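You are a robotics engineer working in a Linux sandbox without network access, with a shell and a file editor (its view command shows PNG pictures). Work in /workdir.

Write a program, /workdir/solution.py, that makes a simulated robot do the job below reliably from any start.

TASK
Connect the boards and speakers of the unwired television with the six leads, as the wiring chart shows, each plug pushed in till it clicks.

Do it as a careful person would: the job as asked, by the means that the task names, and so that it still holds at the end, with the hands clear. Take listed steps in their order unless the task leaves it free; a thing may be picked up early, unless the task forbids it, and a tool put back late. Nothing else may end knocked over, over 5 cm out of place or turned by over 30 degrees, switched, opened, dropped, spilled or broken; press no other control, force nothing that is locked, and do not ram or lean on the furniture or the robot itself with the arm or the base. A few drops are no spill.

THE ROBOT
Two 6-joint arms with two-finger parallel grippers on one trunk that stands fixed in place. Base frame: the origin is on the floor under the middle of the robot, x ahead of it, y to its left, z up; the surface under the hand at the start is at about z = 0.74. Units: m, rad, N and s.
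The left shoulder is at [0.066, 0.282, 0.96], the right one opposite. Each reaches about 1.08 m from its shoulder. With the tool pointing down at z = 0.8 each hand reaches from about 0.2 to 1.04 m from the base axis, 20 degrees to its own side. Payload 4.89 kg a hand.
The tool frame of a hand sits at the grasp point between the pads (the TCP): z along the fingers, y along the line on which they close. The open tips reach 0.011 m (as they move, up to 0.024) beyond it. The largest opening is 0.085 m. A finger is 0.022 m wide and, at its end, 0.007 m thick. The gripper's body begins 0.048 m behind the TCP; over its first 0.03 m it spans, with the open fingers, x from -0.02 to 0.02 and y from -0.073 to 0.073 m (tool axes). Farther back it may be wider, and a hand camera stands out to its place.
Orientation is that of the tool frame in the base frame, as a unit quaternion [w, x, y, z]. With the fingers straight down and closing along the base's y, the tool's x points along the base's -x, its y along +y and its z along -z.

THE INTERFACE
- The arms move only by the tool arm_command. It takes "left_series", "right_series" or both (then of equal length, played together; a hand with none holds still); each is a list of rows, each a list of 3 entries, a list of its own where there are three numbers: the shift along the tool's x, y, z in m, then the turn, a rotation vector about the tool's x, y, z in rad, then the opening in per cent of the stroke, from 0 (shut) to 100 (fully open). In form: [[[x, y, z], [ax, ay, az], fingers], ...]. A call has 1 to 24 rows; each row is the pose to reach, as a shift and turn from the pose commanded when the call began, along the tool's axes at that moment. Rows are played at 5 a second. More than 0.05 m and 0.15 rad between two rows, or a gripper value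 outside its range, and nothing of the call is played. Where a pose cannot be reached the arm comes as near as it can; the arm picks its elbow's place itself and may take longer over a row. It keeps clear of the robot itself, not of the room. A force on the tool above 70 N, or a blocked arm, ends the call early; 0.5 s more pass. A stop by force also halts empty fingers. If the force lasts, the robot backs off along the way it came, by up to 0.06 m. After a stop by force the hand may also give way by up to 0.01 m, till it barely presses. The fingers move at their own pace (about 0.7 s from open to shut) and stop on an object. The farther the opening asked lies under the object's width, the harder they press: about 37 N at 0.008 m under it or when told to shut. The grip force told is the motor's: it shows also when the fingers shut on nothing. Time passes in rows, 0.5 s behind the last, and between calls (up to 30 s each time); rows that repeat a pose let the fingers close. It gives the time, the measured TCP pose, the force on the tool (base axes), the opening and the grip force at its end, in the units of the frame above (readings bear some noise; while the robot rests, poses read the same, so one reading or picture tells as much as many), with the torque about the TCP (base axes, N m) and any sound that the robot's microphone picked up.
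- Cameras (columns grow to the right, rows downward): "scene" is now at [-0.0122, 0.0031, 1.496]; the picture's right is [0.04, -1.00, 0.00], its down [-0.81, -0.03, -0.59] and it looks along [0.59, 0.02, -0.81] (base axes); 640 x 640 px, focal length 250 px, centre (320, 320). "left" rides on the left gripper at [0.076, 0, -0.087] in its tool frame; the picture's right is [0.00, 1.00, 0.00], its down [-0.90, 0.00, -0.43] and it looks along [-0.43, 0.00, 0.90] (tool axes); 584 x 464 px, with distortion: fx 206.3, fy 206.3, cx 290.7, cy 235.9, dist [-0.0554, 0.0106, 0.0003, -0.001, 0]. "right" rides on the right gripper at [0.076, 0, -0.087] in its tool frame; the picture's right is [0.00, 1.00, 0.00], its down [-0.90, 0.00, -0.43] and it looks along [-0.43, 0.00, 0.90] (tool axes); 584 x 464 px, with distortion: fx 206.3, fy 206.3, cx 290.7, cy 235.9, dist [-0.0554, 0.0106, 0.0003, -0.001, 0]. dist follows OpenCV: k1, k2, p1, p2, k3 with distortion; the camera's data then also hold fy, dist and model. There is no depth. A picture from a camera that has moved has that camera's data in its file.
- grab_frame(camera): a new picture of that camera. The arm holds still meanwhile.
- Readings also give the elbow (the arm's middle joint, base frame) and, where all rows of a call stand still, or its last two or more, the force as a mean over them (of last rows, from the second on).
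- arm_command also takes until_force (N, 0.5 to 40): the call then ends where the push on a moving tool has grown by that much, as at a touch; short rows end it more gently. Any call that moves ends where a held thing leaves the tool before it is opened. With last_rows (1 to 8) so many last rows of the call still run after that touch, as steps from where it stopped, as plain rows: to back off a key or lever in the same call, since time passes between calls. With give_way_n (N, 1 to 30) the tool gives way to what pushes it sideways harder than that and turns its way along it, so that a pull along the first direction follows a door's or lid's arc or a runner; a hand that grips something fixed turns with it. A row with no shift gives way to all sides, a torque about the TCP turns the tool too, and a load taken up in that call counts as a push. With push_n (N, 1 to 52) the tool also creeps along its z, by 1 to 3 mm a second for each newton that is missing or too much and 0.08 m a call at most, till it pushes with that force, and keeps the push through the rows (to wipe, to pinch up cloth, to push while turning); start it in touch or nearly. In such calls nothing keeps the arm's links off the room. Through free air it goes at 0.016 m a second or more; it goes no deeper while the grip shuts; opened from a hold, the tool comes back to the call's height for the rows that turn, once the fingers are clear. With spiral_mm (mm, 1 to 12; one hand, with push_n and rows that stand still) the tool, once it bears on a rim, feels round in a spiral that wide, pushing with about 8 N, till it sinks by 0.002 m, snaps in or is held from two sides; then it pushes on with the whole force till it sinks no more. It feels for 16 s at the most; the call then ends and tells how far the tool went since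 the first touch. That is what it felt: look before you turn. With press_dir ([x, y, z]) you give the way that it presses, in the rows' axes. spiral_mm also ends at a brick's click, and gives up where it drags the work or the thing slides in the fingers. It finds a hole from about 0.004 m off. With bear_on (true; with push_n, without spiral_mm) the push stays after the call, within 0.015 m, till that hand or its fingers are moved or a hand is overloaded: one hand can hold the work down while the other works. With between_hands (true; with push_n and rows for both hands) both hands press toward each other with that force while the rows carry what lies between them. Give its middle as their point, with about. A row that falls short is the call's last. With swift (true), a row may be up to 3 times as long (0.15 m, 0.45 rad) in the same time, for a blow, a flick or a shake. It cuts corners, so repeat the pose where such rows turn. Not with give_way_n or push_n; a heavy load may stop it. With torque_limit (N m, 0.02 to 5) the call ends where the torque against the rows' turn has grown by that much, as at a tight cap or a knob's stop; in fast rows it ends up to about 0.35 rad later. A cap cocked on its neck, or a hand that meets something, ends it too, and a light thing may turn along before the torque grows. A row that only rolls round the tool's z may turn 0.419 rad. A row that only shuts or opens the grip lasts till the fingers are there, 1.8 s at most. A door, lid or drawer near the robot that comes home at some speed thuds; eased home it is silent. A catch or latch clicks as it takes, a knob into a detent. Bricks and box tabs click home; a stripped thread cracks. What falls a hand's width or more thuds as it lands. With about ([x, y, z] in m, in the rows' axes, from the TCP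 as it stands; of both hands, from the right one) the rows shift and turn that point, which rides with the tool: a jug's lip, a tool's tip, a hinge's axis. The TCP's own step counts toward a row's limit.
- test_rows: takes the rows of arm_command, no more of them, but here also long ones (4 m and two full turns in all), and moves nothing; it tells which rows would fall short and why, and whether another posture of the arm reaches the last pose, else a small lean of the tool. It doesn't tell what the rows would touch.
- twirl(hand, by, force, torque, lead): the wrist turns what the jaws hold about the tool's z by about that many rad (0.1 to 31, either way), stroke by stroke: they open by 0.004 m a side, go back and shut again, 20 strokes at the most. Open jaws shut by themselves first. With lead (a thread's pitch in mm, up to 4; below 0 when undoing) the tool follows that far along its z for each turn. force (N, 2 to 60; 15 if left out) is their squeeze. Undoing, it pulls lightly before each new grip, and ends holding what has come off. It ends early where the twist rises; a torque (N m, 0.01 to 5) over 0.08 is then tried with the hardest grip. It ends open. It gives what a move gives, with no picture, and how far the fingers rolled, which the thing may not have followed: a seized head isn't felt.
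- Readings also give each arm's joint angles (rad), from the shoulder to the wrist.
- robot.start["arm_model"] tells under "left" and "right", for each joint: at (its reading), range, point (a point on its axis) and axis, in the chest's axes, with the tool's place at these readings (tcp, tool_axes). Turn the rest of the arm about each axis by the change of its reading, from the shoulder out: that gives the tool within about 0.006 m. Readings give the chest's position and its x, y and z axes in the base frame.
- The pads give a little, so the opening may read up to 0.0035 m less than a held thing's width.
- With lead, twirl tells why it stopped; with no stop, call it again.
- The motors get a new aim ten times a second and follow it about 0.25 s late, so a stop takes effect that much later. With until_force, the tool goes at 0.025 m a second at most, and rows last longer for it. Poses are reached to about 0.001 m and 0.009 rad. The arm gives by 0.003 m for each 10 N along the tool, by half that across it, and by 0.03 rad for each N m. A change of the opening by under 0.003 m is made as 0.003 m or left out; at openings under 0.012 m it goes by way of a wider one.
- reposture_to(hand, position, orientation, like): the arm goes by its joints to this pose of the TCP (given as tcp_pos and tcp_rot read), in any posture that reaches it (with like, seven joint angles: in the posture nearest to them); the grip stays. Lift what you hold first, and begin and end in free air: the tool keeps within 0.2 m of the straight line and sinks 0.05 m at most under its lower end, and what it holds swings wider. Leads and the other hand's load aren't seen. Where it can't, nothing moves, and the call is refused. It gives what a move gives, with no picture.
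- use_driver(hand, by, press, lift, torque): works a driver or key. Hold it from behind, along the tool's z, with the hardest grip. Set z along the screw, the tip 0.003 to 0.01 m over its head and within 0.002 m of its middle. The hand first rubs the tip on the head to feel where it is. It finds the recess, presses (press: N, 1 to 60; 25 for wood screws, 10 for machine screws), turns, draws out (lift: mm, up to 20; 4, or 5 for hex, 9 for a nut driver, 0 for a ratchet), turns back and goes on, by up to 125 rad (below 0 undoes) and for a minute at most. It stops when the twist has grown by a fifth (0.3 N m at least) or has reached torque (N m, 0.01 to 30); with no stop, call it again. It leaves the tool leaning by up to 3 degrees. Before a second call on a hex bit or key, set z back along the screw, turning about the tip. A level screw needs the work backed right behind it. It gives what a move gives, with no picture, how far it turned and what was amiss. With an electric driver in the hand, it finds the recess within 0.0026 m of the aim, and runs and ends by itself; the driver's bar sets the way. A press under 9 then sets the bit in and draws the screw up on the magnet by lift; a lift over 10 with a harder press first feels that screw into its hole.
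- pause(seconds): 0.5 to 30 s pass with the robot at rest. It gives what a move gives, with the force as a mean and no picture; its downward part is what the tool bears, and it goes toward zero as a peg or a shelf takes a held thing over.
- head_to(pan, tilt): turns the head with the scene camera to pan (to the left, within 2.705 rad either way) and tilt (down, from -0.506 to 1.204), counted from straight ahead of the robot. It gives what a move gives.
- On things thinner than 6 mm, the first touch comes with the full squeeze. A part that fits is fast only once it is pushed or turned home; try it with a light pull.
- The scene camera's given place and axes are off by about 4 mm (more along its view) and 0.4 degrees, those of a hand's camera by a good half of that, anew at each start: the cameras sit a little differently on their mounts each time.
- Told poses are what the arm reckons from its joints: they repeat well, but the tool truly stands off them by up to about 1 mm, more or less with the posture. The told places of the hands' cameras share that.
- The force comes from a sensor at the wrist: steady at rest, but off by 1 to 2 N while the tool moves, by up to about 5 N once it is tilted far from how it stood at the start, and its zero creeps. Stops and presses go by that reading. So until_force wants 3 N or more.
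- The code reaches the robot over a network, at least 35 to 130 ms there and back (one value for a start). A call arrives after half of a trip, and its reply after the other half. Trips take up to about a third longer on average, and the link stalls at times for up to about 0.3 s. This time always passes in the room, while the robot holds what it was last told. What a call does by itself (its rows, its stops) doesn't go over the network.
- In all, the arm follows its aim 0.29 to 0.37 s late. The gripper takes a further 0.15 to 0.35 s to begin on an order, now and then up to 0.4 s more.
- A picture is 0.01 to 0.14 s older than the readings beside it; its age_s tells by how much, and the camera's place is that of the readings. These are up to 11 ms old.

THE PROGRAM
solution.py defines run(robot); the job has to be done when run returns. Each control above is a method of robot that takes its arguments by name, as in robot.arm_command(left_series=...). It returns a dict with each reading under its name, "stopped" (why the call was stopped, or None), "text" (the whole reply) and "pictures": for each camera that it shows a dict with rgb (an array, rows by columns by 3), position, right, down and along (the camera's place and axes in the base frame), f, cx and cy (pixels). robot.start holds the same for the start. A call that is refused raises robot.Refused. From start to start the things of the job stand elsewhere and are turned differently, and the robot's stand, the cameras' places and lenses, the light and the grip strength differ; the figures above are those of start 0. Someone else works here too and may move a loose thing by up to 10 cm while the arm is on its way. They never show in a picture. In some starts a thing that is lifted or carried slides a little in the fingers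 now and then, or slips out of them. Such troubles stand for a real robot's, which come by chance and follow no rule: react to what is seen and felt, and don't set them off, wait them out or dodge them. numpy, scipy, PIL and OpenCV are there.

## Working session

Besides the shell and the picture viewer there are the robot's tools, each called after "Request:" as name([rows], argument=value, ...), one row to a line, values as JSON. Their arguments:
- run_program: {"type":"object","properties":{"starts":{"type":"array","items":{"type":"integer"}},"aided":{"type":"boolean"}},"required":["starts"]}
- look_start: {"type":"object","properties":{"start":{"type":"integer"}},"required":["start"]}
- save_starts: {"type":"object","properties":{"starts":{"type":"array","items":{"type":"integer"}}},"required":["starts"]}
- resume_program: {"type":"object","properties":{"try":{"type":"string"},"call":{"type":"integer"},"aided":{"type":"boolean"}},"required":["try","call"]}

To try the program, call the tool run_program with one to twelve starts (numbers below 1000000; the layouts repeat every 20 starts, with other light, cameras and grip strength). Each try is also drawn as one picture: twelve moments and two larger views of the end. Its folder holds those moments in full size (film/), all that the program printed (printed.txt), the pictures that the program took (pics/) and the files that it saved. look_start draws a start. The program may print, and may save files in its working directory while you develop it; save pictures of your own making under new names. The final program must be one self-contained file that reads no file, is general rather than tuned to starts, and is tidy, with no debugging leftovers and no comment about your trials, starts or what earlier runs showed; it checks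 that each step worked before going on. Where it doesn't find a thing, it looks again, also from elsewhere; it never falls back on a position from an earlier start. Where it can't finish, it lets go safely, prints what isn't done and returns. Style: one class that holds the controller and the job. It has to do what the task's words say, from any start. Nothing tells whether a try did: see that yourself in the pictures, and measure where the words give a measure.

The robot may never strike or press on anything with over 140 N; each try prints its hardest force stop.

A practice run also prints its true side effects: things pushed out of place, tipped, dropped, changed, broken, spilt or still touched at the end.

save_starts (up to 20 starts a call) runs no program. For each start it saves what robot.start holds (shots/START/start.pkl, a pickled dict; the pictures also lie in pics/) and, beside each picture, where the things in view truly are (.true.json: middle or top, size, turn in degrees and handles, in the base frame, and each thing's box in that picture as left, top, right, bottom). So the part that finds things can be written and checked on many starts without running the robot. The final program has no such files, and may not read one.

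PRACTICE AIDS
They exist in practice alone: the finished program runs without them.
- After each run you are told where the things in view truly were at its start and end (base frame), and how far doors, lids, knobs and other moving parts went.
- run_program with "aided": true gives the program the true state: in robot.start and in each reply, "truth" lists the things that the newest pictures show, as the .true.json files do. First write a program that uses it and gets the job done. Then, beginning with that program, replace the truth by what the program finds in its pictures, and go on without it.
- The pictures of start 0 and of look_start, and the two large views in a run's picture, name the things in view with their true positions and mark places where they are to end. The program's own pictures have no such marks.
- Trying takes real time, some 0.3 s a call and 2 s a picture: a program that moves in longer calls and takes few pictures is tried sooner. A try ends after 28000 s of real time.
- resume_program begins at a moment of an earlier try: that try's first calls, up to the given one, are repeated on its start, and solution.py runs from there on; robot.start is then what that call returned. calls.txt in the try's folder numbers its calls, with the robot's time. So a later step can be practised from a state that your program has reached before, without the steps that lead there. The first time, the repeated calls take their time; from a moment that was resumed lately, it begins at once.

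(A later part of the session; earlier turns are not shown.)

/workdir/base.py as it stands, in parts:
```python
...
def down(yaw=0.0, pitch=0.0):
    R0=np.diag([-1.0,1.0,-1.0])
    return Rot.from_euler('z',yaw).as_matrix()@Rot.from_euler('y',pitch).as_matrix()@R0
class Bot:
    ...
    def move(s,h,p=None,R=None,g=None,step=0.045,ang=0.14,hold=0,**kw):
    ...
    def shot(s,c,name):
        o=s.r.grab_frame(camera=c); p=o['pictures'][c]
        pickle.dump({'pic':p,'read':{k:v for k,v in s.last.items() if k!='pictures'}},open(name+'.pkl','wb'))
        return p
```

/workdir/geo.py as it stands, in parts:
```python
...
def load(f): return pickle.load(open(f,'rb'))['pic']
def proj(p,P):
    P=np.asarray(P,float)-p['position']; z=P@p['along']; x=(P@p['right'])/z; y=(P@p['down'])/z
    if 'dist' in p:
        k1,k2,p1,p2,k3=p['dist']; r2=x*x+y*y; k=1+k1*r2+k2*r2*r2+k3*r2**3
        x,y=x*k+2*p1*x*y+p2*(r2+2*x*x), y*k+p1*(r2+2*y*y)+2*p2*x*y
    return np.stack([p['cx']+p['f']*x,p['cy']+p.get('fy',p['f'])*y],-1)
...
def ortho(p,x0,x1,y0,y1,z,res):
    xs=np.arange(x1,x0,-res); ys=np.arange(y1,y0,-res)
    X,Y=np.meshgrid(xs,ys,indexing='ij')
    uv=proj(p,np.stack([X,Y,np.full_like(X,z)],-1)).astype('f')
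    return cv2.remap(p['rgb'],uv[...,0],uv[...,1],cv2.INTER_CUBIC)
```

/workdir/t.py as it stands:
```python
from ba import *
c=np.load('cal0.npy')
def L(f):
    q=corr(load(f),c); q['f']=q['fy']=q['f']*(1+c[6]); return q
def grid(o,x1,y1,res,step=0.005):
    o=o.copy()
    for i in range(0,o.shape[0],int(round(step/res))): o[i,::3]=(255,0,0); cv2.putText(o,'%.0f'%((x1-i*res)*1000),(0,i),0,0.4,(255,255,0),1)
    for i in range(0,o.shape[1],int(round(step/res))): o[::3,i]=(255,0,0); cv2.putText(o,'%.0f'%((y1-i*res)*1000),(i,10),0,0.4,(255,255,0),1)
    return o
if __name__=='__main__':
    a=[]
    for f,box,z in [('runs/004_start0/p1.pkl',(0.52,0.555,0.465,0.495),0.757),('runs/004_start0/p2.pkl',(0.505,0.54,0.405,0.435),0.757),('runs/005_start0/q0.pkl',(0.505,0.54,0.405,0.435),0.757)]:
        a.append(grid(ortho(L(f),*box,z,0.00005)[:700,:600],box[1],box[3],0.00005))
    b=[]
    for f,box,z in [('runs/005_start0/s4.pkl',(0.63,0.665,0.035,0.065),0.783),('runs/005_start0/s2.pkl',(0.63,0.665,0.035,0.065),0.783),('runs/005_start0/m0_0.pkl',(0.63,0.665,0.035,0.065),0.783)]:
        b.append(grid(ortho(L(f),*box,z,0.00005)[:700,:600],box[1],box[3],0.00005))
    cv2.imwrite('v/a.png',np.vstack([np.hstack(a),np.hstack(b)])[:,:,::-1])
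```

View /workdir/v/a.png

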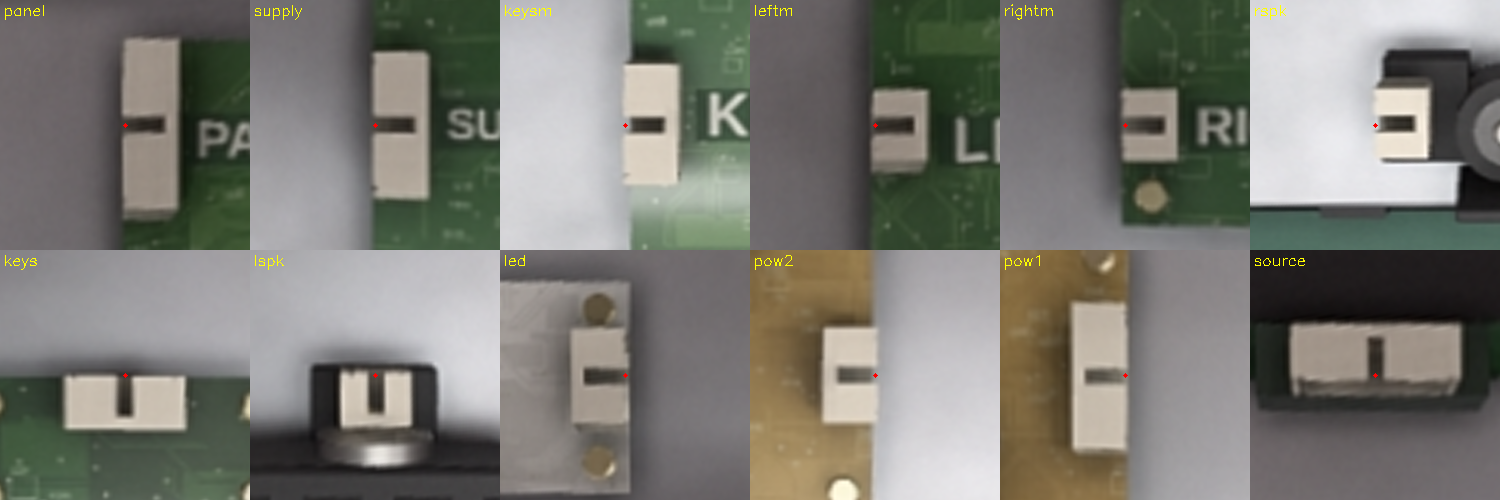

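```bash
cd /workdir; cat > ik.py <<'E'
import numpy as np,pickle,json
from scipy.spatial.transform import Rotation as Rot
d=pickle.load(open('shots/0/start.pkl','rb'))
def fk(m,q):
    R=np.eye(3);t=np.zeros(3);J=[]
    for a,p,dq in zip(np.array(m['axis']),np.array(m['point']),q-np.array(m['at'])):
        J.append((R@p+t,R@a))
        r=Rot.from_rotvec(a*dq).as_matrix(); t=t+R@(p-r@p); R=R@r
    tcp=R@m['tcp']+t
    return tcp+[0,0,0.96],R@np.array(m['tool_axes']).T,np.array([np.r_[np.cross(a,tcp-p),a] for p,a in J]).T,[p+[0,0,0.96] for p,a in J]
def ik(h,p,R):
    m=d['arm_model'][h];q=np.array(m['at'])
    for i in range(60):
        t,r,J,_=fk(m,q); e=np.r_[p-t,Rot.from_matrix(R@r.T).as_rotvec()]
        if np.abs(e).max()<1e-4: return q
        dq=J.T@np.linalg.solve(J@J.T+1e-4*np.eye(6),e); q=q+dq/max(1,np.abs(dq).max()/0.4)
    return None
def tool(head,lean):
    return Rot.from_euler('z',head).as_matrix()@Rot.from_euler('y',-lean).as_matrix()@np.diag([1.,-1,-1])
S=dict(panel=(92,-75,-90),supply=(48,-75,-90),keysm=(7,-75,-90),leftm=(-30,-75,-90),rightm=(-64,-75,-90),rspk=(-120,-75,-90),keys=(-114,20,180),lspk=(-98,135,180),led=(-58,190,90),pow2=(14,125,90),pow1=(62,125,90),source=(117,40,0))
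if __name__=='__main__':
    TV={}
    for s in range(20):
        for c in ['left','scene','right']:
            for t in json.load(open(f'shots/{s}/pics/000_{c}.true.json'))['things']:
                if t['name']=='red lead': TV[s]=(round(t['centre'][0]+0.0046,3),round(t['centre'][1]-0.29,3))
    print(TV)
    for tv in [(0.845,0.03),(0.845,0.08),(0.795,0.23),(0.645,0.23),(0.645,0.08)]:
        print(tv)
        for n,(x,y,h) in S.items():
            h=np.radians(h);p=np.array([tv[0]+x/1000-0.018*np.cos(h),tv[1]+y/1000-0.018*np.sin(h),0.775]);row=''
            for hand in ['left','right']:
                for lean in [-20,0,15,30]:
                    R=tool(h,np.radians(lean)); q=ik(hand,p-R[:,2]*0.023,R)
                    row+='     --    ' if q is None else ' %4.2f/%5.2f'%(q[3],(q[6]+np.pi)%(2*np.pi)-np.pi)
                row+=' |'
            print('%7s'%n,row)
E
python3 ik.py
```

```text
{0: (0.645, 0.13), 1: (0.845, 0.08), 2: (0.845, 0.03), 3: (0.745, 0.13), 4: (0.745, 0.13), 5: (0.745, 0.18), 6: (0.745, 0.13), 7: (0.695, 0.08), 8: (0.695, 0.08), 9: (0.795, 0.18), 10: (0.795, 0.23), 11: (0.645, 0.08), 12: (0.695, 0.13), 13: (0.695, 0.08), 14: (0.645, 0.23), 15: (0.745, 0.08), 16: (0.745, 0.08), 17: (0.795, 0.23), 18: (0.745, 0.03), 19: (0.845, 0.13)}
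(0.845, 0.03)
  panel      --         --         --         --     |     --         --         --         --     |
 supply      --         --     0.30/ 1.86 0.59/ 1.81 | 0.62/-1.36 0.14/-1.28     --         --     |
  keysm      --     0.36/ 1.94 0.68/ 1.87 0.86/ 1.82 | 0.88/-1.35 0.62/-1.26 0.24/-1.18     --     |
  leftm      --     0.67/ 1.95 0.89/ 1.89 1.04/ 1.84 | 1.06/-1.34 0.85/-1.25 0.61/-1.16 0.09/-1.05 |
 rightm  0.47/ 2.09 0.86/ 1.97 1.05/ 1.90 1.19/ 1.85 | 1.21/-1.33 1.01/-1.24 0.81/-1.15 0.53/-1.03 |
   rspk  0.81/ 2.12 1.11/ 1.99 1.28/ 1.92 1.40/ 1.87 | 1.42/-1.31 1.24/-1.21 1.07/-1.12 0.85/-1.00 |
   keys  1.50/ 0.34 1.20/ 0.32 0.87/ 0.29 0.28/ 0.24 | 1.28/ 0.46 0.95/ 0.44 0.52/ 0.39     --     |
   lspk  1.64/ 0.18 1.33/ 0.17 1.02/ 0.15 0.57/ 0.12 | 0.86/ 0.57 0.26/ 0.55     --         --     |
    led  1.39/-1.58 1.29/-1.46 1.20/-1.36 1.09/-1.25 |     --         --     0.32/ 2.09 0.69/ 2.07 |
   pow2  1.02/-1.49 0.87/-1.39 0.71/-1.30 0.47/-1.19 |     --         --         --     0.44/ 1.96 |
   pow1  0.75/-1.50 0.54/-1.40 0.24/-1.32     --     |     --         --         --         --     |
 source      --         --     0.59/-2.90 0.93/-2.90 |     --         --         --     0.43/-2.77 |
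(0.845, 0.08)
  panel      --         --         --     0.31/ 1.74 |     --         --         --         --     |
 supply      --     0.04/ 1.87 0.53/ 1.80 0.72/ 1.75 | 0.45/-1.30     --         --         --     |
  keysm      --     0.61/ 1.88 0.82/ 1.81 0.96/ 1.76 | 0.76/-1.29 0.39/-1.21     --         --     |
  leftm  0.48/ 2.02 0.84/ 1.90 1.01/ 1.83 1.13/ 1.77 | 0.96/-1.28 0.69/-1.19 0.32/-1.11     --     |
 rightm  0.72/ 2.04 1.00/ 1.91 1.16/ 1.84 1.27/ 1.77 | 1.11/-1.27 0.88/-1.18 0.61/-1.09     --     |
   rspk  0.99/ 2.07 1.23/ 1.94 1.37/ 1.86 1.48/ 1.79 | 1.33/-1.24 1.12/-1.15 0.91/-1.06 0.63/-0.94 |
   keys  1.59/ 0.28 1.29/ 0.26 0.98/ 0.23 0.52/ 0.19 | 1.15/ 0.52 0.77/ 0.49     --         --     |
   lspk  1.70/ 0.11 1.39/ 0.10 1.09/ 0.09 0.68/ 0.07 | 0.62/ 0.62     --         --         --     |
    led  1.41/-1.65 1.35/-1.52 1.27/-1.43 1.18/-1.32 |     --         --         --     0.42/ 2.12 |
   pow2  1.07/-1.56 0.96/-1.45 0.83/-1.36 0.67/-1.25 |     --         --         --         --     |
   pow1  0.81/-1.56 0.67/-1.46 0.49/-1.37 0.10/-1.27 |     --         --         --         --     |
 source      --         --     0.73/-2.95 1.03/-2.96 |     --         --         --         --     |
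(0.795, 0.23)
  panel  0.55/ 1.82 0.77/ 1.71 0.88/ 1.63 0.96/ 1.54 |     --         --         --         --     |
 supply  0.84/ 1.84 1.01/ 1.71 1.11/ 1.63 1.17/ 1.54 |     --         --         --         --     |
  keysm  1.04/ 1.85 1.20/ 1.72 1.28/ 1.63 1.34/ 1.54 | 0.53/-1.10     --         --         --     |
  leftm  1.20/ 1.86 1.34/ 1.73 1.42/ 1.64 1.48/ 1.54 | 0.77/-1.08 0.13/-1.02     --         --     |
 rightm  1.33/ 1.87 1.47/ 1.74 1.55/ 1.64 1.60/ 1.54 | 0.93/-1.06 0.52/-1.00     --         --     |
   rspk  1.51/ 1.90 1.65/ 1.75 1.73/ 1.64 1.79/ 1.53 | 1.15/-1.03 0.83/-0.96 0.42/-0.88     --     |
   keys  1.93/ 0.06 1.66/ 0.06 1.40/ 0.05 1.09/ 0.04 | 0.75/ 0.70     --         --         --     |
   lspk  1.95/-0.13 1.67/-0.12 1.40/-0.11 1.10/-0.09 |     --         --         --         --     |
    led  1.59/-1.89 1.60/-1.74 1.59/-1.64 1.56/-1.54 |     --         --         --         --     |
   pow2  1.34/-1.77 1.32/-1.64 1.28/-1.55 1.22/-1.45 |     --         --         --         --     |
   pow1  1.13/-1.76 1.11/-1.64 1.07/-1.55 1.00/-1.45 |     --         --         --         --     |
 source      --     0.87/-3.12 1.21/-3.12 1.43/-3.12 |     --         --         --         --     |
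(0.645, 0.23)
  panel  1.31/ 1.87 1.44/ 1.73 1.52/ 1.64 1.58/ 1.54 | 0.90/-1.07 0.48/-1.00     --         --     |
 supply  1.46/ 1.89 1.59/ 1.74 1.67/ 1.64 1.73/ 1.54 | 1.09/-1.04 0.74/-0.97 0.23/-0.89     --     |
  keysm  1.59/ 1.91 1.72/ 1.76 1.80/ 1.65 1.86/ 1.53 | 1.23/-1.01 0.92/-0.95 0.57/-0.86     --     |
  leftm  1.69/ 1.93 1.83/ 1.77 1.91/ 1.65 1.97/ 1.53 | 1.34/-0.99 1.06/-0.92 0.75/-0.84 0.14/-0.73 |
 rightm  1.79/ 1.95 1.92/ 1.78 2.01/ 1.66 2.07/ 1.53 | 1.44/-0.96 1.16/-0.89 0.89/-0.81 0.47/-0.70 |
   rspk  1.93/ 1.99 2.07/ 1.80 2.16/ 1.67 2.22/ 1.52 | 1.58/-0.91 1.32/-0.84 1.06/-0.76 0.72/-0.66 |
   keys  2.34/ 0.08 2.10/ 0.07 1.89/ 0.06 1.66/ 0.05 | 1.21/ 0.83 0.97/ 0.78 0.69/ 0.71     --     |
   lspk  2.39/-0.18 2.13/-0.16 1.91/-0.13 1.68/-0.11 | 0.60/ 0.90     --         --         --     |
    led  2.06/-1.98 2.07/-1.79 2.06/-1.66 2.02/-1.53 |     --         --     0.20/ 2.40 0.72/ 2.41 |
   pow2  1.86/-1.82 1.84/-1.66 1.80/-1.54 1.75/-1.42 |     --         --     0.33/ 2.30 0.75/ 2.29 |
   pow1  1.71/-1.80 1.69/-1.65 1.65/-1.54 1.59/-1.43 |     --         --         --     0.47/ 2.26 |
 source  1.13/-3.12 1.52/-3.12 1.75/-3.12 1.92/-3.12 |     --         --         --     0.60/-2.47 |
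(0.645, 0.08)
  panel  0.94/ 2.06 1.18/ 1.93 1.33/ 1.85 1.44/ 1.79 | 1.29/-1.25 1.07/-1.16 0.86/-1.07 0.55/-0.95 |
 supply  1.11/ 2.08 1.34/ 1.95 1.48/ 1.87 1.58/ 1.80 | 1.44/-1.23 1.24/-1.13 1.04/-1.04 0.80/-0.92 |
  keysm  1.25/ 2.11 1.47/ 1.97 1.61/ 1.89 1.71/ 1.81 | 1.57/-1.21 1.37/-1.11 1.19/-1.01 0.97/-0.89 |
  leftm  1.37/ 2.14 1.58/ 1.99 1.72/ 1.91 1.82/ 1.83 | 1.68/-1.19 1.48/-1.09 1.31/-0.99 1.09/-0.87 |
 rightm  1.46/ 2.16 1.68/ 2.02 1.81/ 1.93 1.92/ 1.84 | 1.77/-1.17 1.58/-1.06 1.40/-0.96 1.20/-0.84 |
   rspk  1.60/ 2.21 1.82/ 2.06 1.95/ 1.96 2.06/ 1.87 | 1.91/-1.13 1.72/-1.02 1.54/-0.92 1.35/-0.79 |
   keys  2.12/ 0.39 1.90/ 0.35 1.70/ 0.30 1.47/ 0.25 | 1.68/ 0.68 1.47/ 0.63 1.26/ 0.56 1.01/ 0.47 |
   lspk  2.26/ 0.16 2.02/ 0.14 1.81/ 0.12 1.57/ 0.10 | 1.30/ 0.78 1.06/ 0.73 0.80/ 0.66 0.36/ 0.57 |
    led  2.06/-1.69 2.00/-1.51 1.92/-1.38 1.84/-1.23 |     --     0.83/ 2.32 1.12/ 2.27 1.31/ 2.26 |
   pow2  1.81/-1.56 1.72/-1.41 1.62/-1.30 1.51/-1.17 | 0.01/ 2.32 0.84/ 2.21 1.10/ 2.15 1.28/ 2.13 |
   pow1  1.66/-1.56 1.56/-1.42 1.47/-1.32 1.36/-1.19 |     --     0.60/ 2.17 0.91/ 2.12 1.11/ 2.10 |
 source  0.92/-2.95 1.34/-2.91 1.58/-2.89 1.74/-2.89 |     --     0.72/-2.63 1.03/-2.60 1.22/-2.61 |
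```

```bash
cd /workdir; cat >> base.py <<'E'
def tool(head,lean):
    return Rot.from_euler('z',np.radians(head)).as_matrix()@Rot.from_euler('y',-np.radians(lean)).as_matrix()@np.diag([1.,-1,-1])
def brief(o,h='left'):
    extra=[l for l in o['text'].split('\n') if not l.startswith(('left_','right_','chest','head','clock','left joints','right joints','truth'))]
    return '%.1f %s %s F%s T%s w%.4f f%.0f %s'%(o['clock'],o[h+'_tcp_pos'],o[h+'_tcp_rot'],o[h+'_force'],o[h+'_wrist_torque'],o[h+'_grip_width'],o[h+'_finger_force'],str(extra)[:300])
def plugs(o,c):
    return [(t['centre'],t.get('yaw'),t.get('tilt'),t.get('foot_top_z')) for t in o.get('truth',[]) if t['name']==c+' lead plug']
E
cat base.py > solution.py; cat >> solution.py <<'E'
def run(robot):
    b=Bot(robot); h='left'
    b.move('right',[0.55,-0.2,0.98],down(np.radians(90),np.radians(-50)))
    b.move(h,[0.60,0.45,0.80],tool(180,0),g=27,hold=2)
    print(brief(b.move(h,[0.60,0.45,0.776],hold=2)))
    print('touch',brief(b.move(h,[0.60,0.45,0.768],step=0.0004,until_force=3)))
    print(brief(robot.pause(seconds=0.5)))
    b.move(h,[0.60,0.45,0.80])
    b.move(h,[0.531,0.42,0.80],g=45,hold=2)
    print(brief(b.move(h,[0.531,0.42,0.7735],step=0.02,hold=2)))
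    b.shot(h,'pre')
    print('grip',brief(b.move(h,g=0)))
    b.shot(h,'grip')
    print(brief(b.move(h,[0.531,0.42,0.80],step=0.01,hold=2)))
    b.shot(h,'lift')
    for i,(x,z) in enumerate([(0.55,0.88),(0.62,0.97),(0.66,1.05)]):
        print(brief(b.move(h,[x,0.42,z],step=0.02,hold=2)))
        o=robot.grab_frame(camera='right'); print(plugs(o,'red'))
    print(brief(b.move(h,[0.68,0.22,1.05],tool(90,0),step=0.02,hold=2)))
    o=robot.grab_frame(camera='right'); print(plugs(o,'red'))
    o=robot.grab_frame(camera='scene'); print(plugs(o,'red'))
    for y,z in [(0.10,1.02),(0.12,0.95),(0.19,0.87),(0.22,0.82)]:
        print(brief(b.move(h,[0.7066,y,z],step=0.02,hold=2)))
        o=robot.grab_frame(camera='scene'); print(plugs(o,'red'))
    z=0.7735+0.0252
    print(brief(b.move(h,[0.7066,0.255-0.013-0.009,z],step=0.01,hold=2)))
    for i in range(3):
        e=np.array([0.7066,0.233,z])-b.last['left_tcp_pos']
        print(brief(b.move(h,b.p[h]+e,hold=2)))
    b.shot(h,'ins0')
    for i in range(14):
        print(i,brief(b.move(h,b.p[h]+[0,0.001,0],hold=2)))
        if b.last['left_force'][1]<-25: break
    b.shot(h,'ins1')
    b.move(h,b.p[h]+[0,-0.002,0],hold=2)
    print(brief(b.move(h,g=45)))
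    b.move(h,b.p[h]+[0,0,0.1],hold=2)
    o=robot.grab_frame(camera='left'); print(plugs(o,'red'))
E
```

```text
(no output)
```

Request:
run_program(starts=[0], aided=true)

```text
start 0: the program ran to its end; ended at 69 s after 54 calls; force stops 0; side effects: none; picture: runs/006_start0/film.png
truly, at the start (base frame, m): white lead middle [0.678, -0.199, 0.751]; white lead plug middle [0.584, -0.194, 0.752], turned -2.0 degrees; white lead plug middle [0.772, -0.203, 0.752], turned 176.0 degrees; red lead middle [0.64, 0.42, 0.751]; red lead plug middle [0.523, 0.42, 0.752], turned 0.0 degrees; red lead plug middle [0.757, 0.42, 0.752], turned -180.0 degrees; yellow lead middle [0.64, 0.48, 0.751]; yellow lead plug middle [0.536, 0.48, 0.752], turned 5.0 degrees; yellow lead plug middle [0.744, 0.48, 0.752], turned 175.0 degrees; grey lead middle [0.675, -0.258, 0.751]; grey lead plug middle [0.568, -0.253, 0.752], turned -5.0 degrees; grey lead plug middle [0.781, -0.264, 0.752], turned 179.0 degrees; blue lead middle [0.672, -0.313, 0.75]; blue lead plug middle [0.536, -0.307, 0.752], turned -9.0 degrees; blue lead plug middle [0.808, -0.32, 0.752], turned 176.0 degrees; green lead middle [0.64, 0.54, 0.751]
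truly, at the end (base frame, m): white lead middle [0.678, -0.199, 0.751]; white lead plug middle [0.584, -0.194, 0.752], turned -2.0 degrees; white lead plug middle [0.772, -0.203, 0.752], turned 176.0 degrees; red lead middle [0.709, 0.136, 0.774]; red lead plug middle [0.708, 0.252, 0.778], turned -99.0 degrees; red lead plug middle [0.71, 0.019, 0.778], turned -89.0 degrees; yellow lead middle [0.64, 0.48, 0.751]; grey lead middle [0.675, -0.258, 0.751]; blue lead middle [0.672, -0.313, 0.75]; wiring board middle [0.64, 0.22, 0.744], turned -90.0 degrees; unwired television middle [0.65, 0.131, 0.773], turned -90.0 degrees; lead board middle [0.675, -0.254, 0.744], turned -93.0 degrees; wiring chart middle [0.927, 0.086, 0.873], turned -90.0 degrees
 -0.1] T[0.05, -0.06, 0.01] w0.0232 f37 []
[([0.707, 0.227, 0.799], -160.0, 90, [0.794, 0.803]), ([0.711, -0.004, 0.778], -89.0, 90, [0.774, 0.783])]
41.2 [0.7065, 0.2324, 0.7984] [0.001, 0.707, 0.707, -0.002] F[-0.6, -0.4, 0.3] T[0.03, -0.07, 0.01] w0.0232 f38 []
42.6 [0.7066, 0.2332, 0.7984] [0.001, 0.707, 0.707, -0.002] F[-0.3, -0.7, -0.1] T[0.06, -0.03, 0.02] w0.0232 f36 []
43.9 [0.7066, 0.2332, 0.7984] [0.001, 0.707, 0.707, -0.002] F[-0.4, -0.5, -0.1] T[0.03, -0.05, 0.02] w0.0232 f37 []
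45.2 [0.7065, 0.2332, 0.7995] [0.001, 0.707, 0.707, -0.002] F[-0.1, -0.9, -0.1] T[0.11, 0.0, 0.01] w0.0232 f37 []
0 46.7 [0.7065, 0.2332, 0.7995] [0.001, 0.707, 0.707, -0.002] F[0.1, -0.7, -0.1] T[0.07, 0.02, 0.01] w0.0232 f37 []
1 48.0 [0.7063, 0.235, 0.7995] [0.001, 0.707, 0.707, -0.002] F[-0.3, -1.5, 0.1] T[0.17, -0.04, -0.01] w0.0232 f37 []
2 49.4 [0.7074, 0.2361, 0.799] [0.001, 0.707, 0.707, -0.002] F[-0.5, -1.5, 0.0] T[0.13, -0.06, -0.01] w0.0232 f37 []
3 50.7 [0.7079, 0.2365, 0.799] [0.002, 0.708, 0.706, -0.002] F[1.0, -3.0, -0.2] T[0.07, -0.14, -0.03] w0.0232 f37 []
4 52.0 [0.7077, 0.2366, 0.799] [0.002, 0.708, 0.706, -0.002] F[2.5, -3.7, -0.5] T[0.03, -0.12, -0.04] w0.0232 f37 []
5 53.4 [0.7077, 0.2374, 0.7989] [0.003, 0.708, 0.706, -0.002] F[3.1, -5.3, -0.7] T[-0.01, -0.14, -0.04] w0.0232 f36 []
6 54.7 [0.7076, 0.2378, 0.7989] [0.003, 0.708, 0.706, -0.002] F[3.2, -6.2, -0.8] T[-0.02, -0.15, -0.06] w0.0228 f37 []
7 56.0 [0.7077, 0.2384, 0.7992] [0.004, 0.709, 0.705, -0.003] F[3.8, -8.0, -0.8] T[-0.02, -0.11, -0.06] w0.0228 f37 []
8 57.4 [0.7076, 0.2386, 0.7992] [0.004, 0.709, 0.705, -0.003] F[3.8, -9.0, -0.9] T[-0.06, -0.12, -0.05] w0.0228 f37 []
9 58.7 [0.7076, 0.2395, 0.799] [0.005, 0.709, 0.705, -0.004] F[4.4, -10.3, -1.1] T[-0.09, -0.07, -0.08] w0.0228 f37 []
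10 60.0 [0.7075, 0.2403, 0.799] [0.005, 0.709, 0.705, -0.004] F[4.7, -11.0, -1.2] T[-0.14, -0.08, -0.08] w0.0228 f37 []
11 61.4 [0.7075, 0.2407, 0.7992] [0.006, 0.709, 0.705, -0.004] F[4.9, -13.1, -1.1] T[-0.23, -0.11, -0.09] w0.0228 f36 []
12 62.7 [0.7075, 0.241, 0.7992] [0.006, 0.709, 0.705, -0.006] F[2.1, -14.2, -0.6] T[-0.21, -0.02, -0.04] w0.0228 f38 []
13 64.0 [0.7077, 0.2445, 0.7992] [0.004, 0.708, 0.706, -0.004] F[1.6, -9.4, -0.5] T[-0.16, -0.07, -0.05] w0.0228 f37 ['heard: snap']
67.5 [0.7076, 0.2445, 0.7991] [0.003, 0.708, 0.706, -0.002] F[0.0, -0.3, 0.5] T[0.04, 0.0, -0.03] w0.0388 f0 []
[([0.708, 0.252, 0.778], -99.0, 90, [0.774, 0.783]), ([0.71, 0.019, 0.778], -89.0, 92, [0.774, 0.783])]
```

```bash
cd /workdir; R=$(ls -d runs/* | tail -1); cat $R/printed.txt; ls $R/pics/*.png
```

```text
7.3 [0.5996, 0.4502, 0.776] [0.001, 0.0, 1.0, 0.0] F[-0.4, -0.4, 0.5] T[0.02, -0.05, -0.02] w0.0232 f0 []
STOPPED stopped in row 13 (left hand): the force on the tool changed by as much as was asked; the commanded pose now lies on the row's line, as far along as the tool got
touch 10.7 [0.5998, 0.4504, 0.7721] [0.001, 0.0, 1.0, 0.0] F[-0.8, -0.5, 0.5] T[0.05, -0.08, -0.01] w0.0232 f0 ["stopped in row 13 (left hand): the force on the tool changed by as much as was asked; the commanded pose now lies on the row's line, as far along as the tool got"]
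11.8 [0.5998, 0.4504, 0.7721] [0.001, 0.0, 1.0, 0.0] F[-0.7, -0.5, 0.1] T[0.06, -0.08, 0.0] w0.0232 f0 []
15.8 [0.5309, 0.4196, 0.7732] [0.001, 0.0, 1.0, 0.0] F[-0.1, -1.0, 0.9] T[0.15, -0.01, -0.01] w0.0380 f0 []
grip 17.3 [0.5309, 0.4195, 0.7733] [0.001, 0.0, 1.0, 0.0] F[0.2, -1.4, 1.0] T[0.18, 0.02, -0.01] w0.0228 f37 []
19.2 [0.531, 0.4195, 0.7995] [0.001, 0.0, 1.0, 0.0] F[-0.2, -0.2, -0.1] T[0.0, -0.01, -0.02] w0.0228 f37 []
21.4 [0.5506, 0.4198, 0.8799] [0.001, 0.0, 1.0, 0.0] F[-0.5, -1.0, 0.2] T[0.13, -0.05, 0.01] w0.0228 f38 []
[([0.543, 0.42, 0.859], -90.0, 90, [0.854, 0.864])]
23.9 [0.6203, 0.4197, 0.9701] [0.001, 0.0, 1.0, 0.0] F[-0.3, -0.6, -0.1] T[0.05, -0.04, -0.03] w0.0228 f36 []
[([0.613, 0.42, 0.949], -94.0, 90, [0.945, 0.954])]
26.2 [0.6608, 0.4192, 1.05] [0.001, 0.0, 1.0, 0.0] F[-0.4, -0.4, -0.4] T[0.03, -0.04, -0.02] w0.0228 f37 []
[([0.653, 0.419, 1.029], -94.0, 90, [1.025, 1.034])]
29.9 [0.681, 0.2192, 1.049] [0.001, 0.708, 0.706, -0.002] F[0.2, -0.8, 0.6] T[0.09, 0.04, -0.02] w0.0232 f36 []
[([0.681, 0.227, 1.028], -161.0, 90, [1.024, 1.033]), ([0.695, 0.147, 0.837], 94.0, 4, [0.826, 0.848])]
[([0.681, 0.227, 1.028], -161.0, 90, [1.024, 1.033]), ([0.694, 0.145, 0.837], 94.0, 4, [0.827, 0.848])]
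32.8 [0.7068, 0.0997, 1.0198] [0.001, 0.707, 0.707, -0.002] F[0.5, -0.8, 0.1] T[0.1, 0.06, -0.01] w0.0232 f37 []
[([0.707, 0.107, 0.999], -159.0, 90, [0.995, 1.004]), ([0.716, -0.027, 0.827], 93.0, 20, [0.816, 0.839])]
34.9 [0.7072, 0.12, 0.9498] [0.001, 0.707, 0.707, -0.002] F[-0.4, -0.5, -0.3] T[0.07, -0.04, 0.0] w0.0232 f37 []
[([0.707, 0.127, 0.929], -160.0, 90, [0.924, 0.933]), ([0.711, -0.007, 0.784], 94.0, 6, [0.773, 0.794])]
37.4 [0.7072, 0.1896, 0.8699] [0.001, 0.707, 0.707, -0.002] F[-0.1, -0.9, -0.4] T[0.12, -0.01, 0.01] w0.0232 f37 []
[([0.707, 0.197, 0.849], -160.0, 90, [0.845, 0.854]), ([0.711, -0.024, 0.779], 92.0, 74, [0.772, 0.786])]
39.3 [0.7067, 0.2195, 0.8193] [0.001, 0.707, 0.707, -0.002] F[-0.5, -0.6, -0.1] T[0.05, -0.06, 0.01] w0.0232 f37 []
[([0.707, 0.227, 0.799], -160.0, 90, [0.794, 0.803]), ([0.711, -0.004, 0.778], -89.0, 90, [0.774, 0.783])]
41.2 [0.7065, 0.2324, 0.7984] [0.001, 0.707, 0.707, -0.002] F[-0.6, -0.4, 0.3] T[0.03, -0.07, 0.01] w0.0232 f38 []
42.6 [0.7066, 0.2332, 0.7984] [0.001, 0.707, 0.707, -0.002] F[-0.3, -0.7, -0.1] T[0.06, -0.03, 0.02] w0.0232 f36 []
43.9 [0.7066, 0.2332, 0.7984] [0.001, 0.707, 0.707, -0.002] F[-0.4, -0.5, -0.1] T[0.03, -0.05, 0.02] w0.0232 f37 []
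45.2 [0.7065, 0.2332, 0.7995] [0.001, 0.707, 0.707, -0.002] F[-0.1, -0.9, -0.1] T[0.11, 0.0, 0.01] w0.0232 f37 []
0 46.7 [0.7065, 0.2332, 0.7995] [0.001, 0.707, 0.707, -0.002] F[0.1, -0.7, -0.1] T[0.07, 0.02, 0.01] w0.0232 f37 []
1 48.0 [0.7063, 0.235, 0.7995] [0.001, 0.707, 0.707, -0.002] F[-0.3, -1.5, 0.1] T[0.17, -0.04, -0.01] w0.0232 f37 []
2 49.4 [0.7074, 0.2361, 0.799] [0.001, 0.707, 0.707, -0.002] F[-0.5, -1.5, 0.0] T[0.13, -0.06, -0.01] w0.0232 f37 []
3 50.7 [0.7079, 0.2365, 0.799] [0.002, 0.708, 0.706, -0.002] F[1.0, -3.0, -0.2] T[0.07, -0.14, -0.03] w0.0232 f37 []
4 52.0 [0.7077, 0.2366, 0.799] [0.002, 0.708, 0.706, -0.002] F[2.5, -3.7, -0.5] T[0.03, -0.12, -0.04] w0.0232 f37 []
5 53.4 [0.7077, 0.2374, 0.7989] [0.003, 0.708, 0.706, -0.002] F[3.1, -5.3, -0.7] T[-0.01, -0.14, -0.04] w0.0232 f36 []
6 54.7 [0.7076, 0.2378, 0.7989] [0.003, 0.708, 0.706, -0.002] F[3.2, -6.2, -0.8] T[-0.02, -0.15, -0.06] w0.0228 f37 []
7 56.0 [0.7077, 0.2384, 0.7992] [0.004, 0.709, 0.705, -0.003] F[3.8, -8.0, -0.8] T[-0.02, -0.11, -0.06] w0.0228 f37 []
8 57.4 [0.7076, 0.2386, 0.7992] [0.004, 0.709, 0.705, -0.003] F[3.8, -9.0, -0.9] T[-0.06, -0.12, -0.05] w0.0228 f37 []
9 58.7 [0.7076, 0.2395, 0.799] [0.005, 0.709, 0.705, -0.004] F[4.4, -10.3, -1.1] T[-0.09, -0.07, -0.08] w0.0228 f37 []
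10 60.0 [0.7075, 0.2403, 0.799] [0.005, 0.709, 0.705, -0.004] F[4.7, -11.0, -1.2] T[-0.14, -0.08, -0.08] w0.0228 f37 []
11 61.4 [0.7075, 0.2407, 0.7992] [0.006, 0.709, 0.705, -0.004] F[4.9, -13.1, -1.1] T[-0.23, -0.11, -0.09] w0.0228 f36 []
12 62.7 [0.7075, 0.241, 0.7992] [0.006, 0.709, 0.705, -0.006] F[2.1, -14.2, -0.6] T[-0.21, -0.02, -0.04] w0.0228 f38 []
13 64.0 [0.7077, 0.2445, 0.7992] [0.004, 0.708, 0.706, -0.004] F[1.6, -9.4, -0.5] T[-0.16, -0.07, -0.05] w0.0228 f37 ['heard: snap']
67.5 [0.7076, 0.2445, 0.7991] [0.003, 0.708, 0.706, -0.002] F[0.0, -0.3, 0.5] T[0.04, 0.0, -0.03] w0.0388 f0 []
[([0.708, 0.252, 0.778], -99.0, 90, [0.774, 0.783]), ([0.71, 0.019, 0.778], -89.0, 92, [0.774, 0.783])]
runs/006_start0/pics/000_left.png
runs/006_start0/pics/000_right.png
runs/006_start0/pics/000_scene.png
runs/006_start0/pics/011_left.png
runs/006_start0/pics/014_left.png
runs/006_start0/pics/016_left.png
runs/006_start0/pics/018_right.png
runs/006_start0/pics/021_right.png
runs/006_start0/pics/023_right.png
runs/006_start0/pics/026_right.png
runs/006_start0/pics/027_scene.png
runs/006_start0/pics/029_scene.png
runs/006_start0/pics/031_scene.png
runs/006_start0/pics/033_scene.png
runs/006_start0/pics/035_scene.png
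runs/006_start0/pics/041_left.png
runs/006_start0/pics/059_left.png
runs/006_start0/pics/064_left.png
```

```bash
cd /workdir; R=runs/006_start0/pics; python3 - <<'E'
import cv2,numpy as np
R='/workdir/runs/006_start0/pics/'
a=[cv2.resize(cv2.imread(R+n+'_left.png')[185:305,215:375],None,fx=3.6,fy=3.6,interpolation=cv2.INTER_CUBIC) for n in ['014','041','059']]
b=[cv2.resize(cv2.imread(R+n+'.png'),(576,458)) for n in ['021_right','026_right','064_left']]
cv2.imwrite('/workdir/v/a.png',np.vstack([np.hstack(a),np.hstack(b)]))
E
```

```text
(no output)
```

View /workdir/v/a.png

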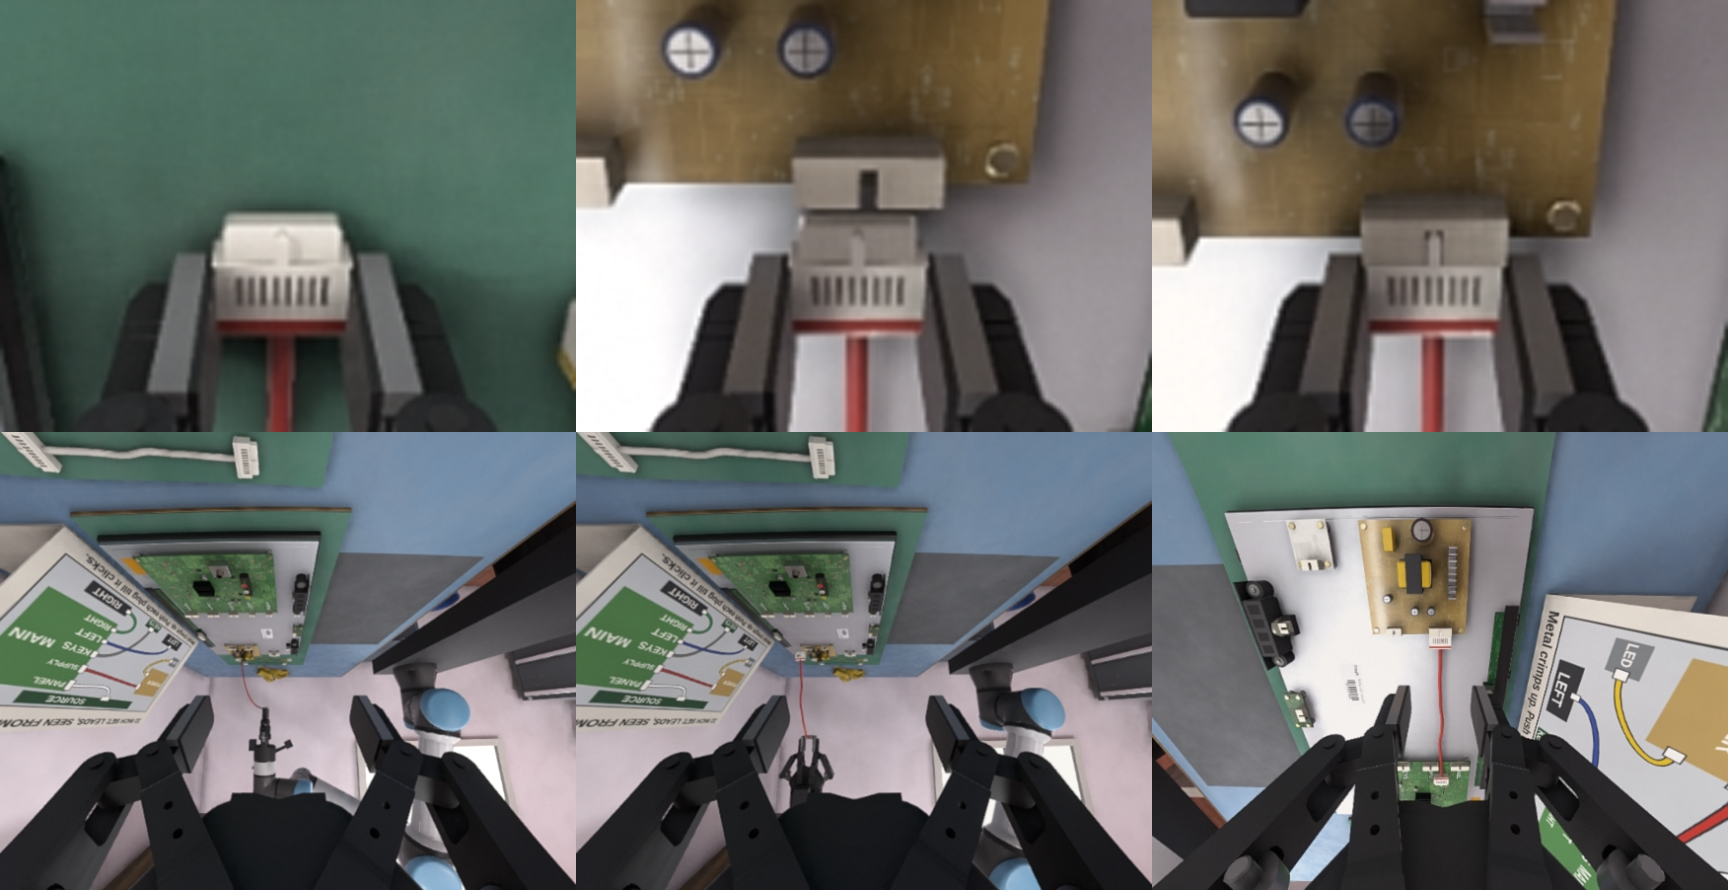

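```bash
cd /workdir; cat > t2.py <<'E'
from t import *
f='runs/005_start0/m0_4.pkl'
d=pickle.load(open(f,'rb')); p=L(f); r=d['read']; q=r['left_tcp_rot']
R=Rot.from_quat([q[1],q[2],q[3],q[0]]).as_matrix(); t=np.array(r['left_tcp_pos'])
A=np.stack([d['pic'][k] for k in('right','down','along')],1)
print(R.T@(d['pic']['position']-t),R.T@A)
for s in range(0,20,3):
    st=pickle.load(open(f'shots/{s}/start.pkl','rb'))
    for h in ['left','right']:
        q=st[h+'_tcp_rot'];R2=Rot.from_quat([q[1],q[2],q[3],q[0]]).as_matrix();pp=st['pictures'][h]
        print(s,h,np.round(R2.T@(pp['position']-st[h+'_tcp_pos']),4),np.round(R2.T@pp['along'],3),np.round(R2.T@pp['right'],3),pp['f'],pp['cx'],pp['cy'],pp['dist'],st[h+'_grip_width'])
ims=np.median([load('runs/005_start0/m%d_%d.pkl'%(k,i))['rgb'] for k in range(3) for i in range(6)],0)
im=(255*(ims/255)**0.6).astype('uint8')
out=[]
for sgn,u0 in((-1,140),(1,350)):
    o=cv2.resize(im[255:355,u0:u0+100],None,fx=8,fy=8,interpolation=cv2.INTER_CUBIC)
    for x in(-0.011,0.011):
        for y in(0.0426,0.0496):
            for z in(0.011,-0.0265):
                u=(proj(p,t+R@[x,sgn*y,z])-[u0,255]+0.5)*8
                cv2.circle(o,(int(u[0]),int(u[1])),3,(255,0,0) if x>0 else (0,255,0),-1)
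    out.append(o)
cv2.imwrite('v/a.png',np.hstack(out)[:,:,::-1])
E
python3 t2.py
```

```text
[ 0.0766 -0.0002 -0.0864] [[-6.000e-04 -9.035e-01 -4.287e-01]
 [ 1.000e+00 -8.000e-04  4.000e-04]
 [-7.000e-04 -4.287e-01  9.035e-01]]
0 left [ 0.0771  0.     -0.0866] [-0.429  0.     0.903] [-0.001  1.    -0.   ] 206.3 290.7 235.9 [-0.0554  0.0106  0.0003 -0.001   0.    ] 0.0852
0 right [ 0.0755  0.     -0.0884] [-0.428  0.     0.904] [-0.001  1.    -0.001] 206.3 290.7 235.9 [-0.0554  0.0106  0.0003 -0.001   0.    ] 0.0852
3 left [ 0.0748 -0.0003 -0.0865] [-0.43   0.001  0.903] [-0.001  1.    -0.002] 206.3 290.7 235.9 [-0.0554  0.0106  0.0003 -0.001   0.    ] 0.0852
3 right [ 0.0758  0.0001 -0.0877] [-0.43   0.001  0.903] [-0.001  1.    -0.002] 206.3 290.7 235.9 [-0.0554  0.0106  0.0003 -0.001   0.    ] 0.0852
6 left [ 0.0769  0.0001 -0.0866] [-0.43  -0.     0.903] [0.001 1.    0.001] 206.3 290.7 235.9 [-0.0554  0.0106  0.0003 -0.001   0.    ] 0.0852
6 right [ 0.0759 -0.0002 -0.0878] [-0.431 -0.001  0.902] [0.    1.    0.001] 206.3 290.7 235.9 [-0.0554  0.0106  0.0003 -0.001   0.    ] 0.0852
9 left [ 0.0761  0.0014 -0.086 ] [-0.431  0.     0.902] [0. 1. 0.] 206.3 290.7 235.9 [-0.0554  0.0106  0.0003 -0.001   0.    ] 0.0853
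9 right [ 0.0759 -0.0002 -0.0881] [-0.431  0.     0.902] [ 0.  1. -0.] 206.3 290.7 235.9 [-0.0554  0.0106  0.0003 -0.001   0.    ] 0.0853
12 left [ 0.0752  0.0009 -0.0865] [-0.431 -0.     0.903] [0.001 1.    0.001] 206.3 290.7 235.9 [-0.0554  0.0106  0.0003 -0.001   0.    ] 0.0851
12 right [ 0.0756  0.     -0.0879] [-0.43   0.001  0.903] [ 0.001  1.    -0.001] 206.3 290.7 235.9 [-0.0554  0.0106  0.0003 -0.001   0.    ] 0.0851
15 left [ 0.0768 -0.0008 -0.0863] [-0.432 -0.001  0.902] [0.    1.    0.001] 206.3 290.7 235.9 [-0.0554  0.0106  0.0003 -0.001   0.    ] 0.0853
15 right [ 0.0756  0.0001 -0.0879] [-0.431  0.     0.902] [0.001 1.    0.   ] 206.3 290.7 235.9 [-0.0554  0.0106  0.0003 -0.001   0.    ] 0.0853
18 left [ 0.0761 -0.0011 -0.0865] [-0.43   0.002  0.903] [ 0.     1.    -0.002] 206.3 290.7 235.9 [-0.0554  0.0106  0.0003 -0.001   0.    ] 0.0852
18 right [ 0.0755  0.     -0.0879] [-0.431  0.002  0.902] [-0.001  1.    -0.003] 206.3 290.7 235.9 [-0.0554  0.0106  0.0003 -0.001   0.    ] 0.0852
```

View /workdir/v/a.png

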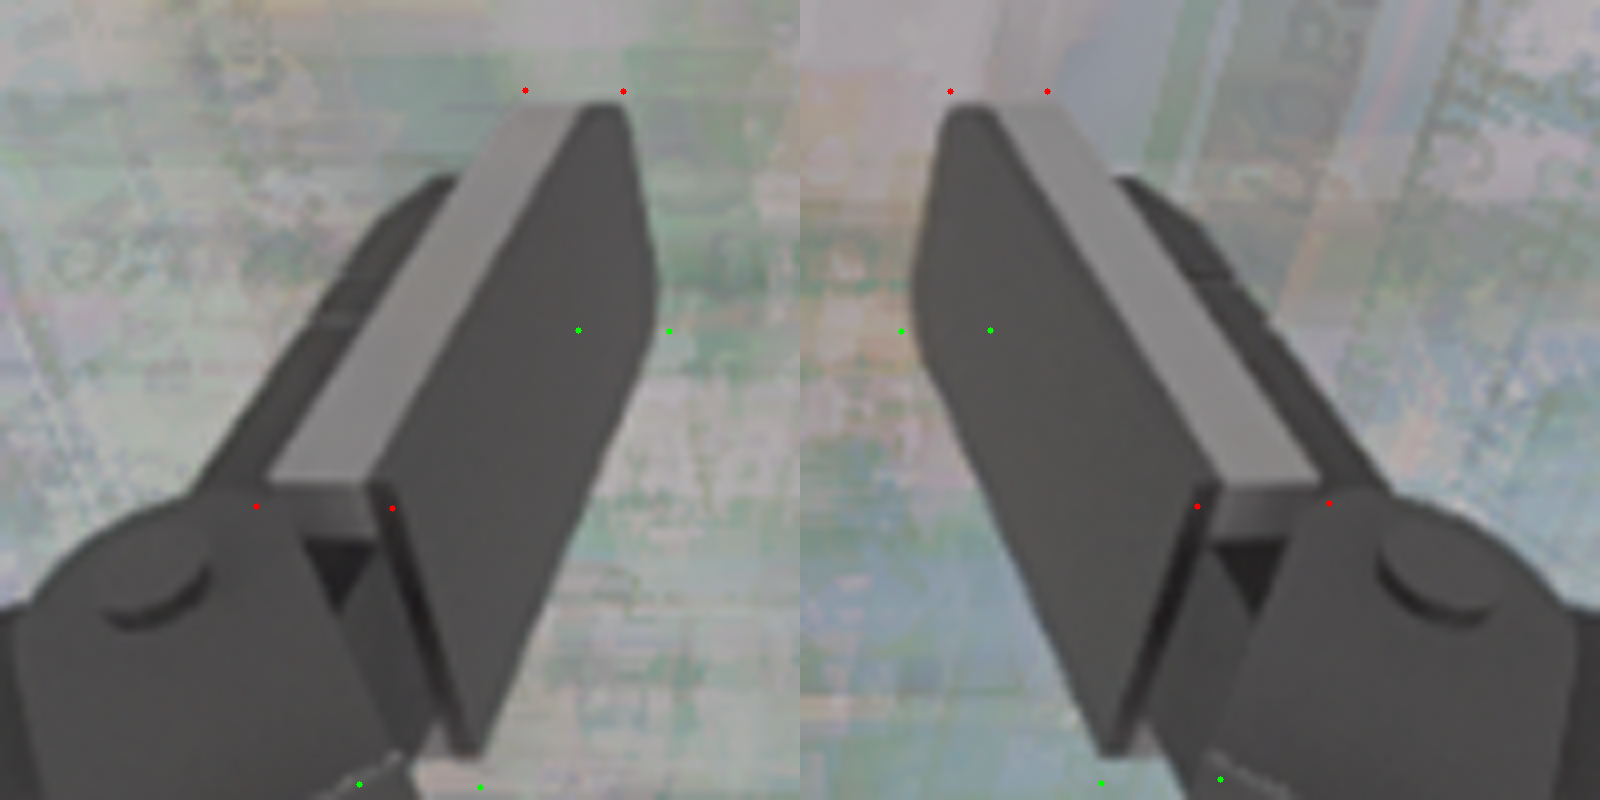

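```bash
cd /workdir; cat > t3.py <<'E'
from t import *
R='runs/003_start0/'
def col(f,P):
    p=L(f); u=proj(p,np.array(P)).astype('f'); return np.round(cv2.remap(p['rgb'].astype('f'),u[:,:1],u[:,1:],cv2.INTER_LINEAR).mean((0,1)))
# TV ortho for the layout model
ims=[]
o=ortho(L(R+'top.pkl'),0.48,0.84,-0.15,0.42,0.773,0.0005)
st=pickle.load(open('shots/0/start.pkl','rb'))
o=np.median([ortho(L('runs/005_start0/m%d_%d.pkl'%(k,i)),0.48,0.84,-0.15,0.42,0.773,0.0005) for k in range(3) for i in range(6)],0)
acc=np.zeros(o.shape);wt=np.zeros(o.shape[:2])
xs=np.arange(0.84,0.48,-0.0005); ys=np.arange(0.42,-0.15,-0.0005); X,Y=np.meshgrid(xs,ys,indexing='ij')
for k in range(3):
  for i in range(6):
    p=L('runs/005_start0/m%d_%d.pkl'%(k,i)); P=np.stack([X,Y,np.full_like(X,0.773)],-1); u=proj(p,P)
    ok=(u[...,0]>2)&(u[...,0]<580)&(u[...,1]>2)&(u[...,1]<262)&((P-p['position'])@p['along']>0.03)
    w=ok/(((X-p['position'][0])**2+(Y-p['position'][1])**2)+0.001)**6
    acc+=w[...,None]*ortho(p,0.48,0.84,-0.15,0.42,0.773,0.0005);wt+=w
o=(acc/(wt[...,None]+1e-9)).astype('uint8'); o=cv2.resize(o,None,fx=1.5,fy=1.5)
res=0.5/1.5
for x in range(-150,200,25):
    i=int((840-644.6-x)/res); o[i,::4]=(255,0,0); cv2.putText(o,str(x),(0,i),0,0.45,(255,255,0),1)
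for y in range(-275,290,25):
    i=int((420-130-y)/res); o[::4,i]=(255,0,0); cv2.putText(o,str(y),(i,12),0,0.45,(255,255,0),1)
cv2.imwrite('v/a.png',o[:,:,::-1])
im=load(R+'top.pkl')['rgb']
im=load(R+'c3.pkl')['rgb']; o2=cv2.resize(im[190:330,0:130],None,fx=5,fy=5,interpolation=cv2.INTER_CUBIC)
for n,f,pts in [('blue','c3',[(16,286),(24,297)]),('grey','c3',[(30,243),(41,255)]),('white','c3',[(90,255),(97,268)]),('green','plug1',[(474,80),(467,105)]),('yellow','plug1',[(352,90),(349,130)]),('red','plug1',[(241,90),(240,130)])]:
    im=load(R+f+'.pkl')['rgb']; print(n,[im[v,u-3:u+4].tolist() for u,v in pts[:1]])
E
python3 t3.py
```

```text
blue [[[58, 78, 72], [64, 89, 79], [73, 100, 90], [77, 106, 94], [78, 108, 96], [78, 109, 97], [79, 110, 98]]]
grey [[[49, 50, 46], [37, 41, 37], [36, 45, 40], [51, 63, 57], [50, 65, 58], [48, 65, 57], [49, 69, 60]]]
white [[[180, 180, 172], [168, 164, 158], [146, 143, 137], [121, 119, 113], [99, 98, 93], [79, 82, 77], [49, 56, 51]]]
green [[[53, 94, 63], [45, 76, 56], [58, 83, 70], [63, 86, 75], [64, 87, 77], [66, 90, 80], [68, 92, 81]]]
yellow [[[182, 152, 57], [182, 152, 56], [167, 140, 50], [142, 122, 48], [96, 89, 40], [62, 69, 44], [55, 72, 58]]]
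red [[[116, 64, 58], [140, 61, 56], [157, 68, 65], [154, 65, 62], [140, 53, 50], [123, 43, 39], [101, 34, 29]]]
```

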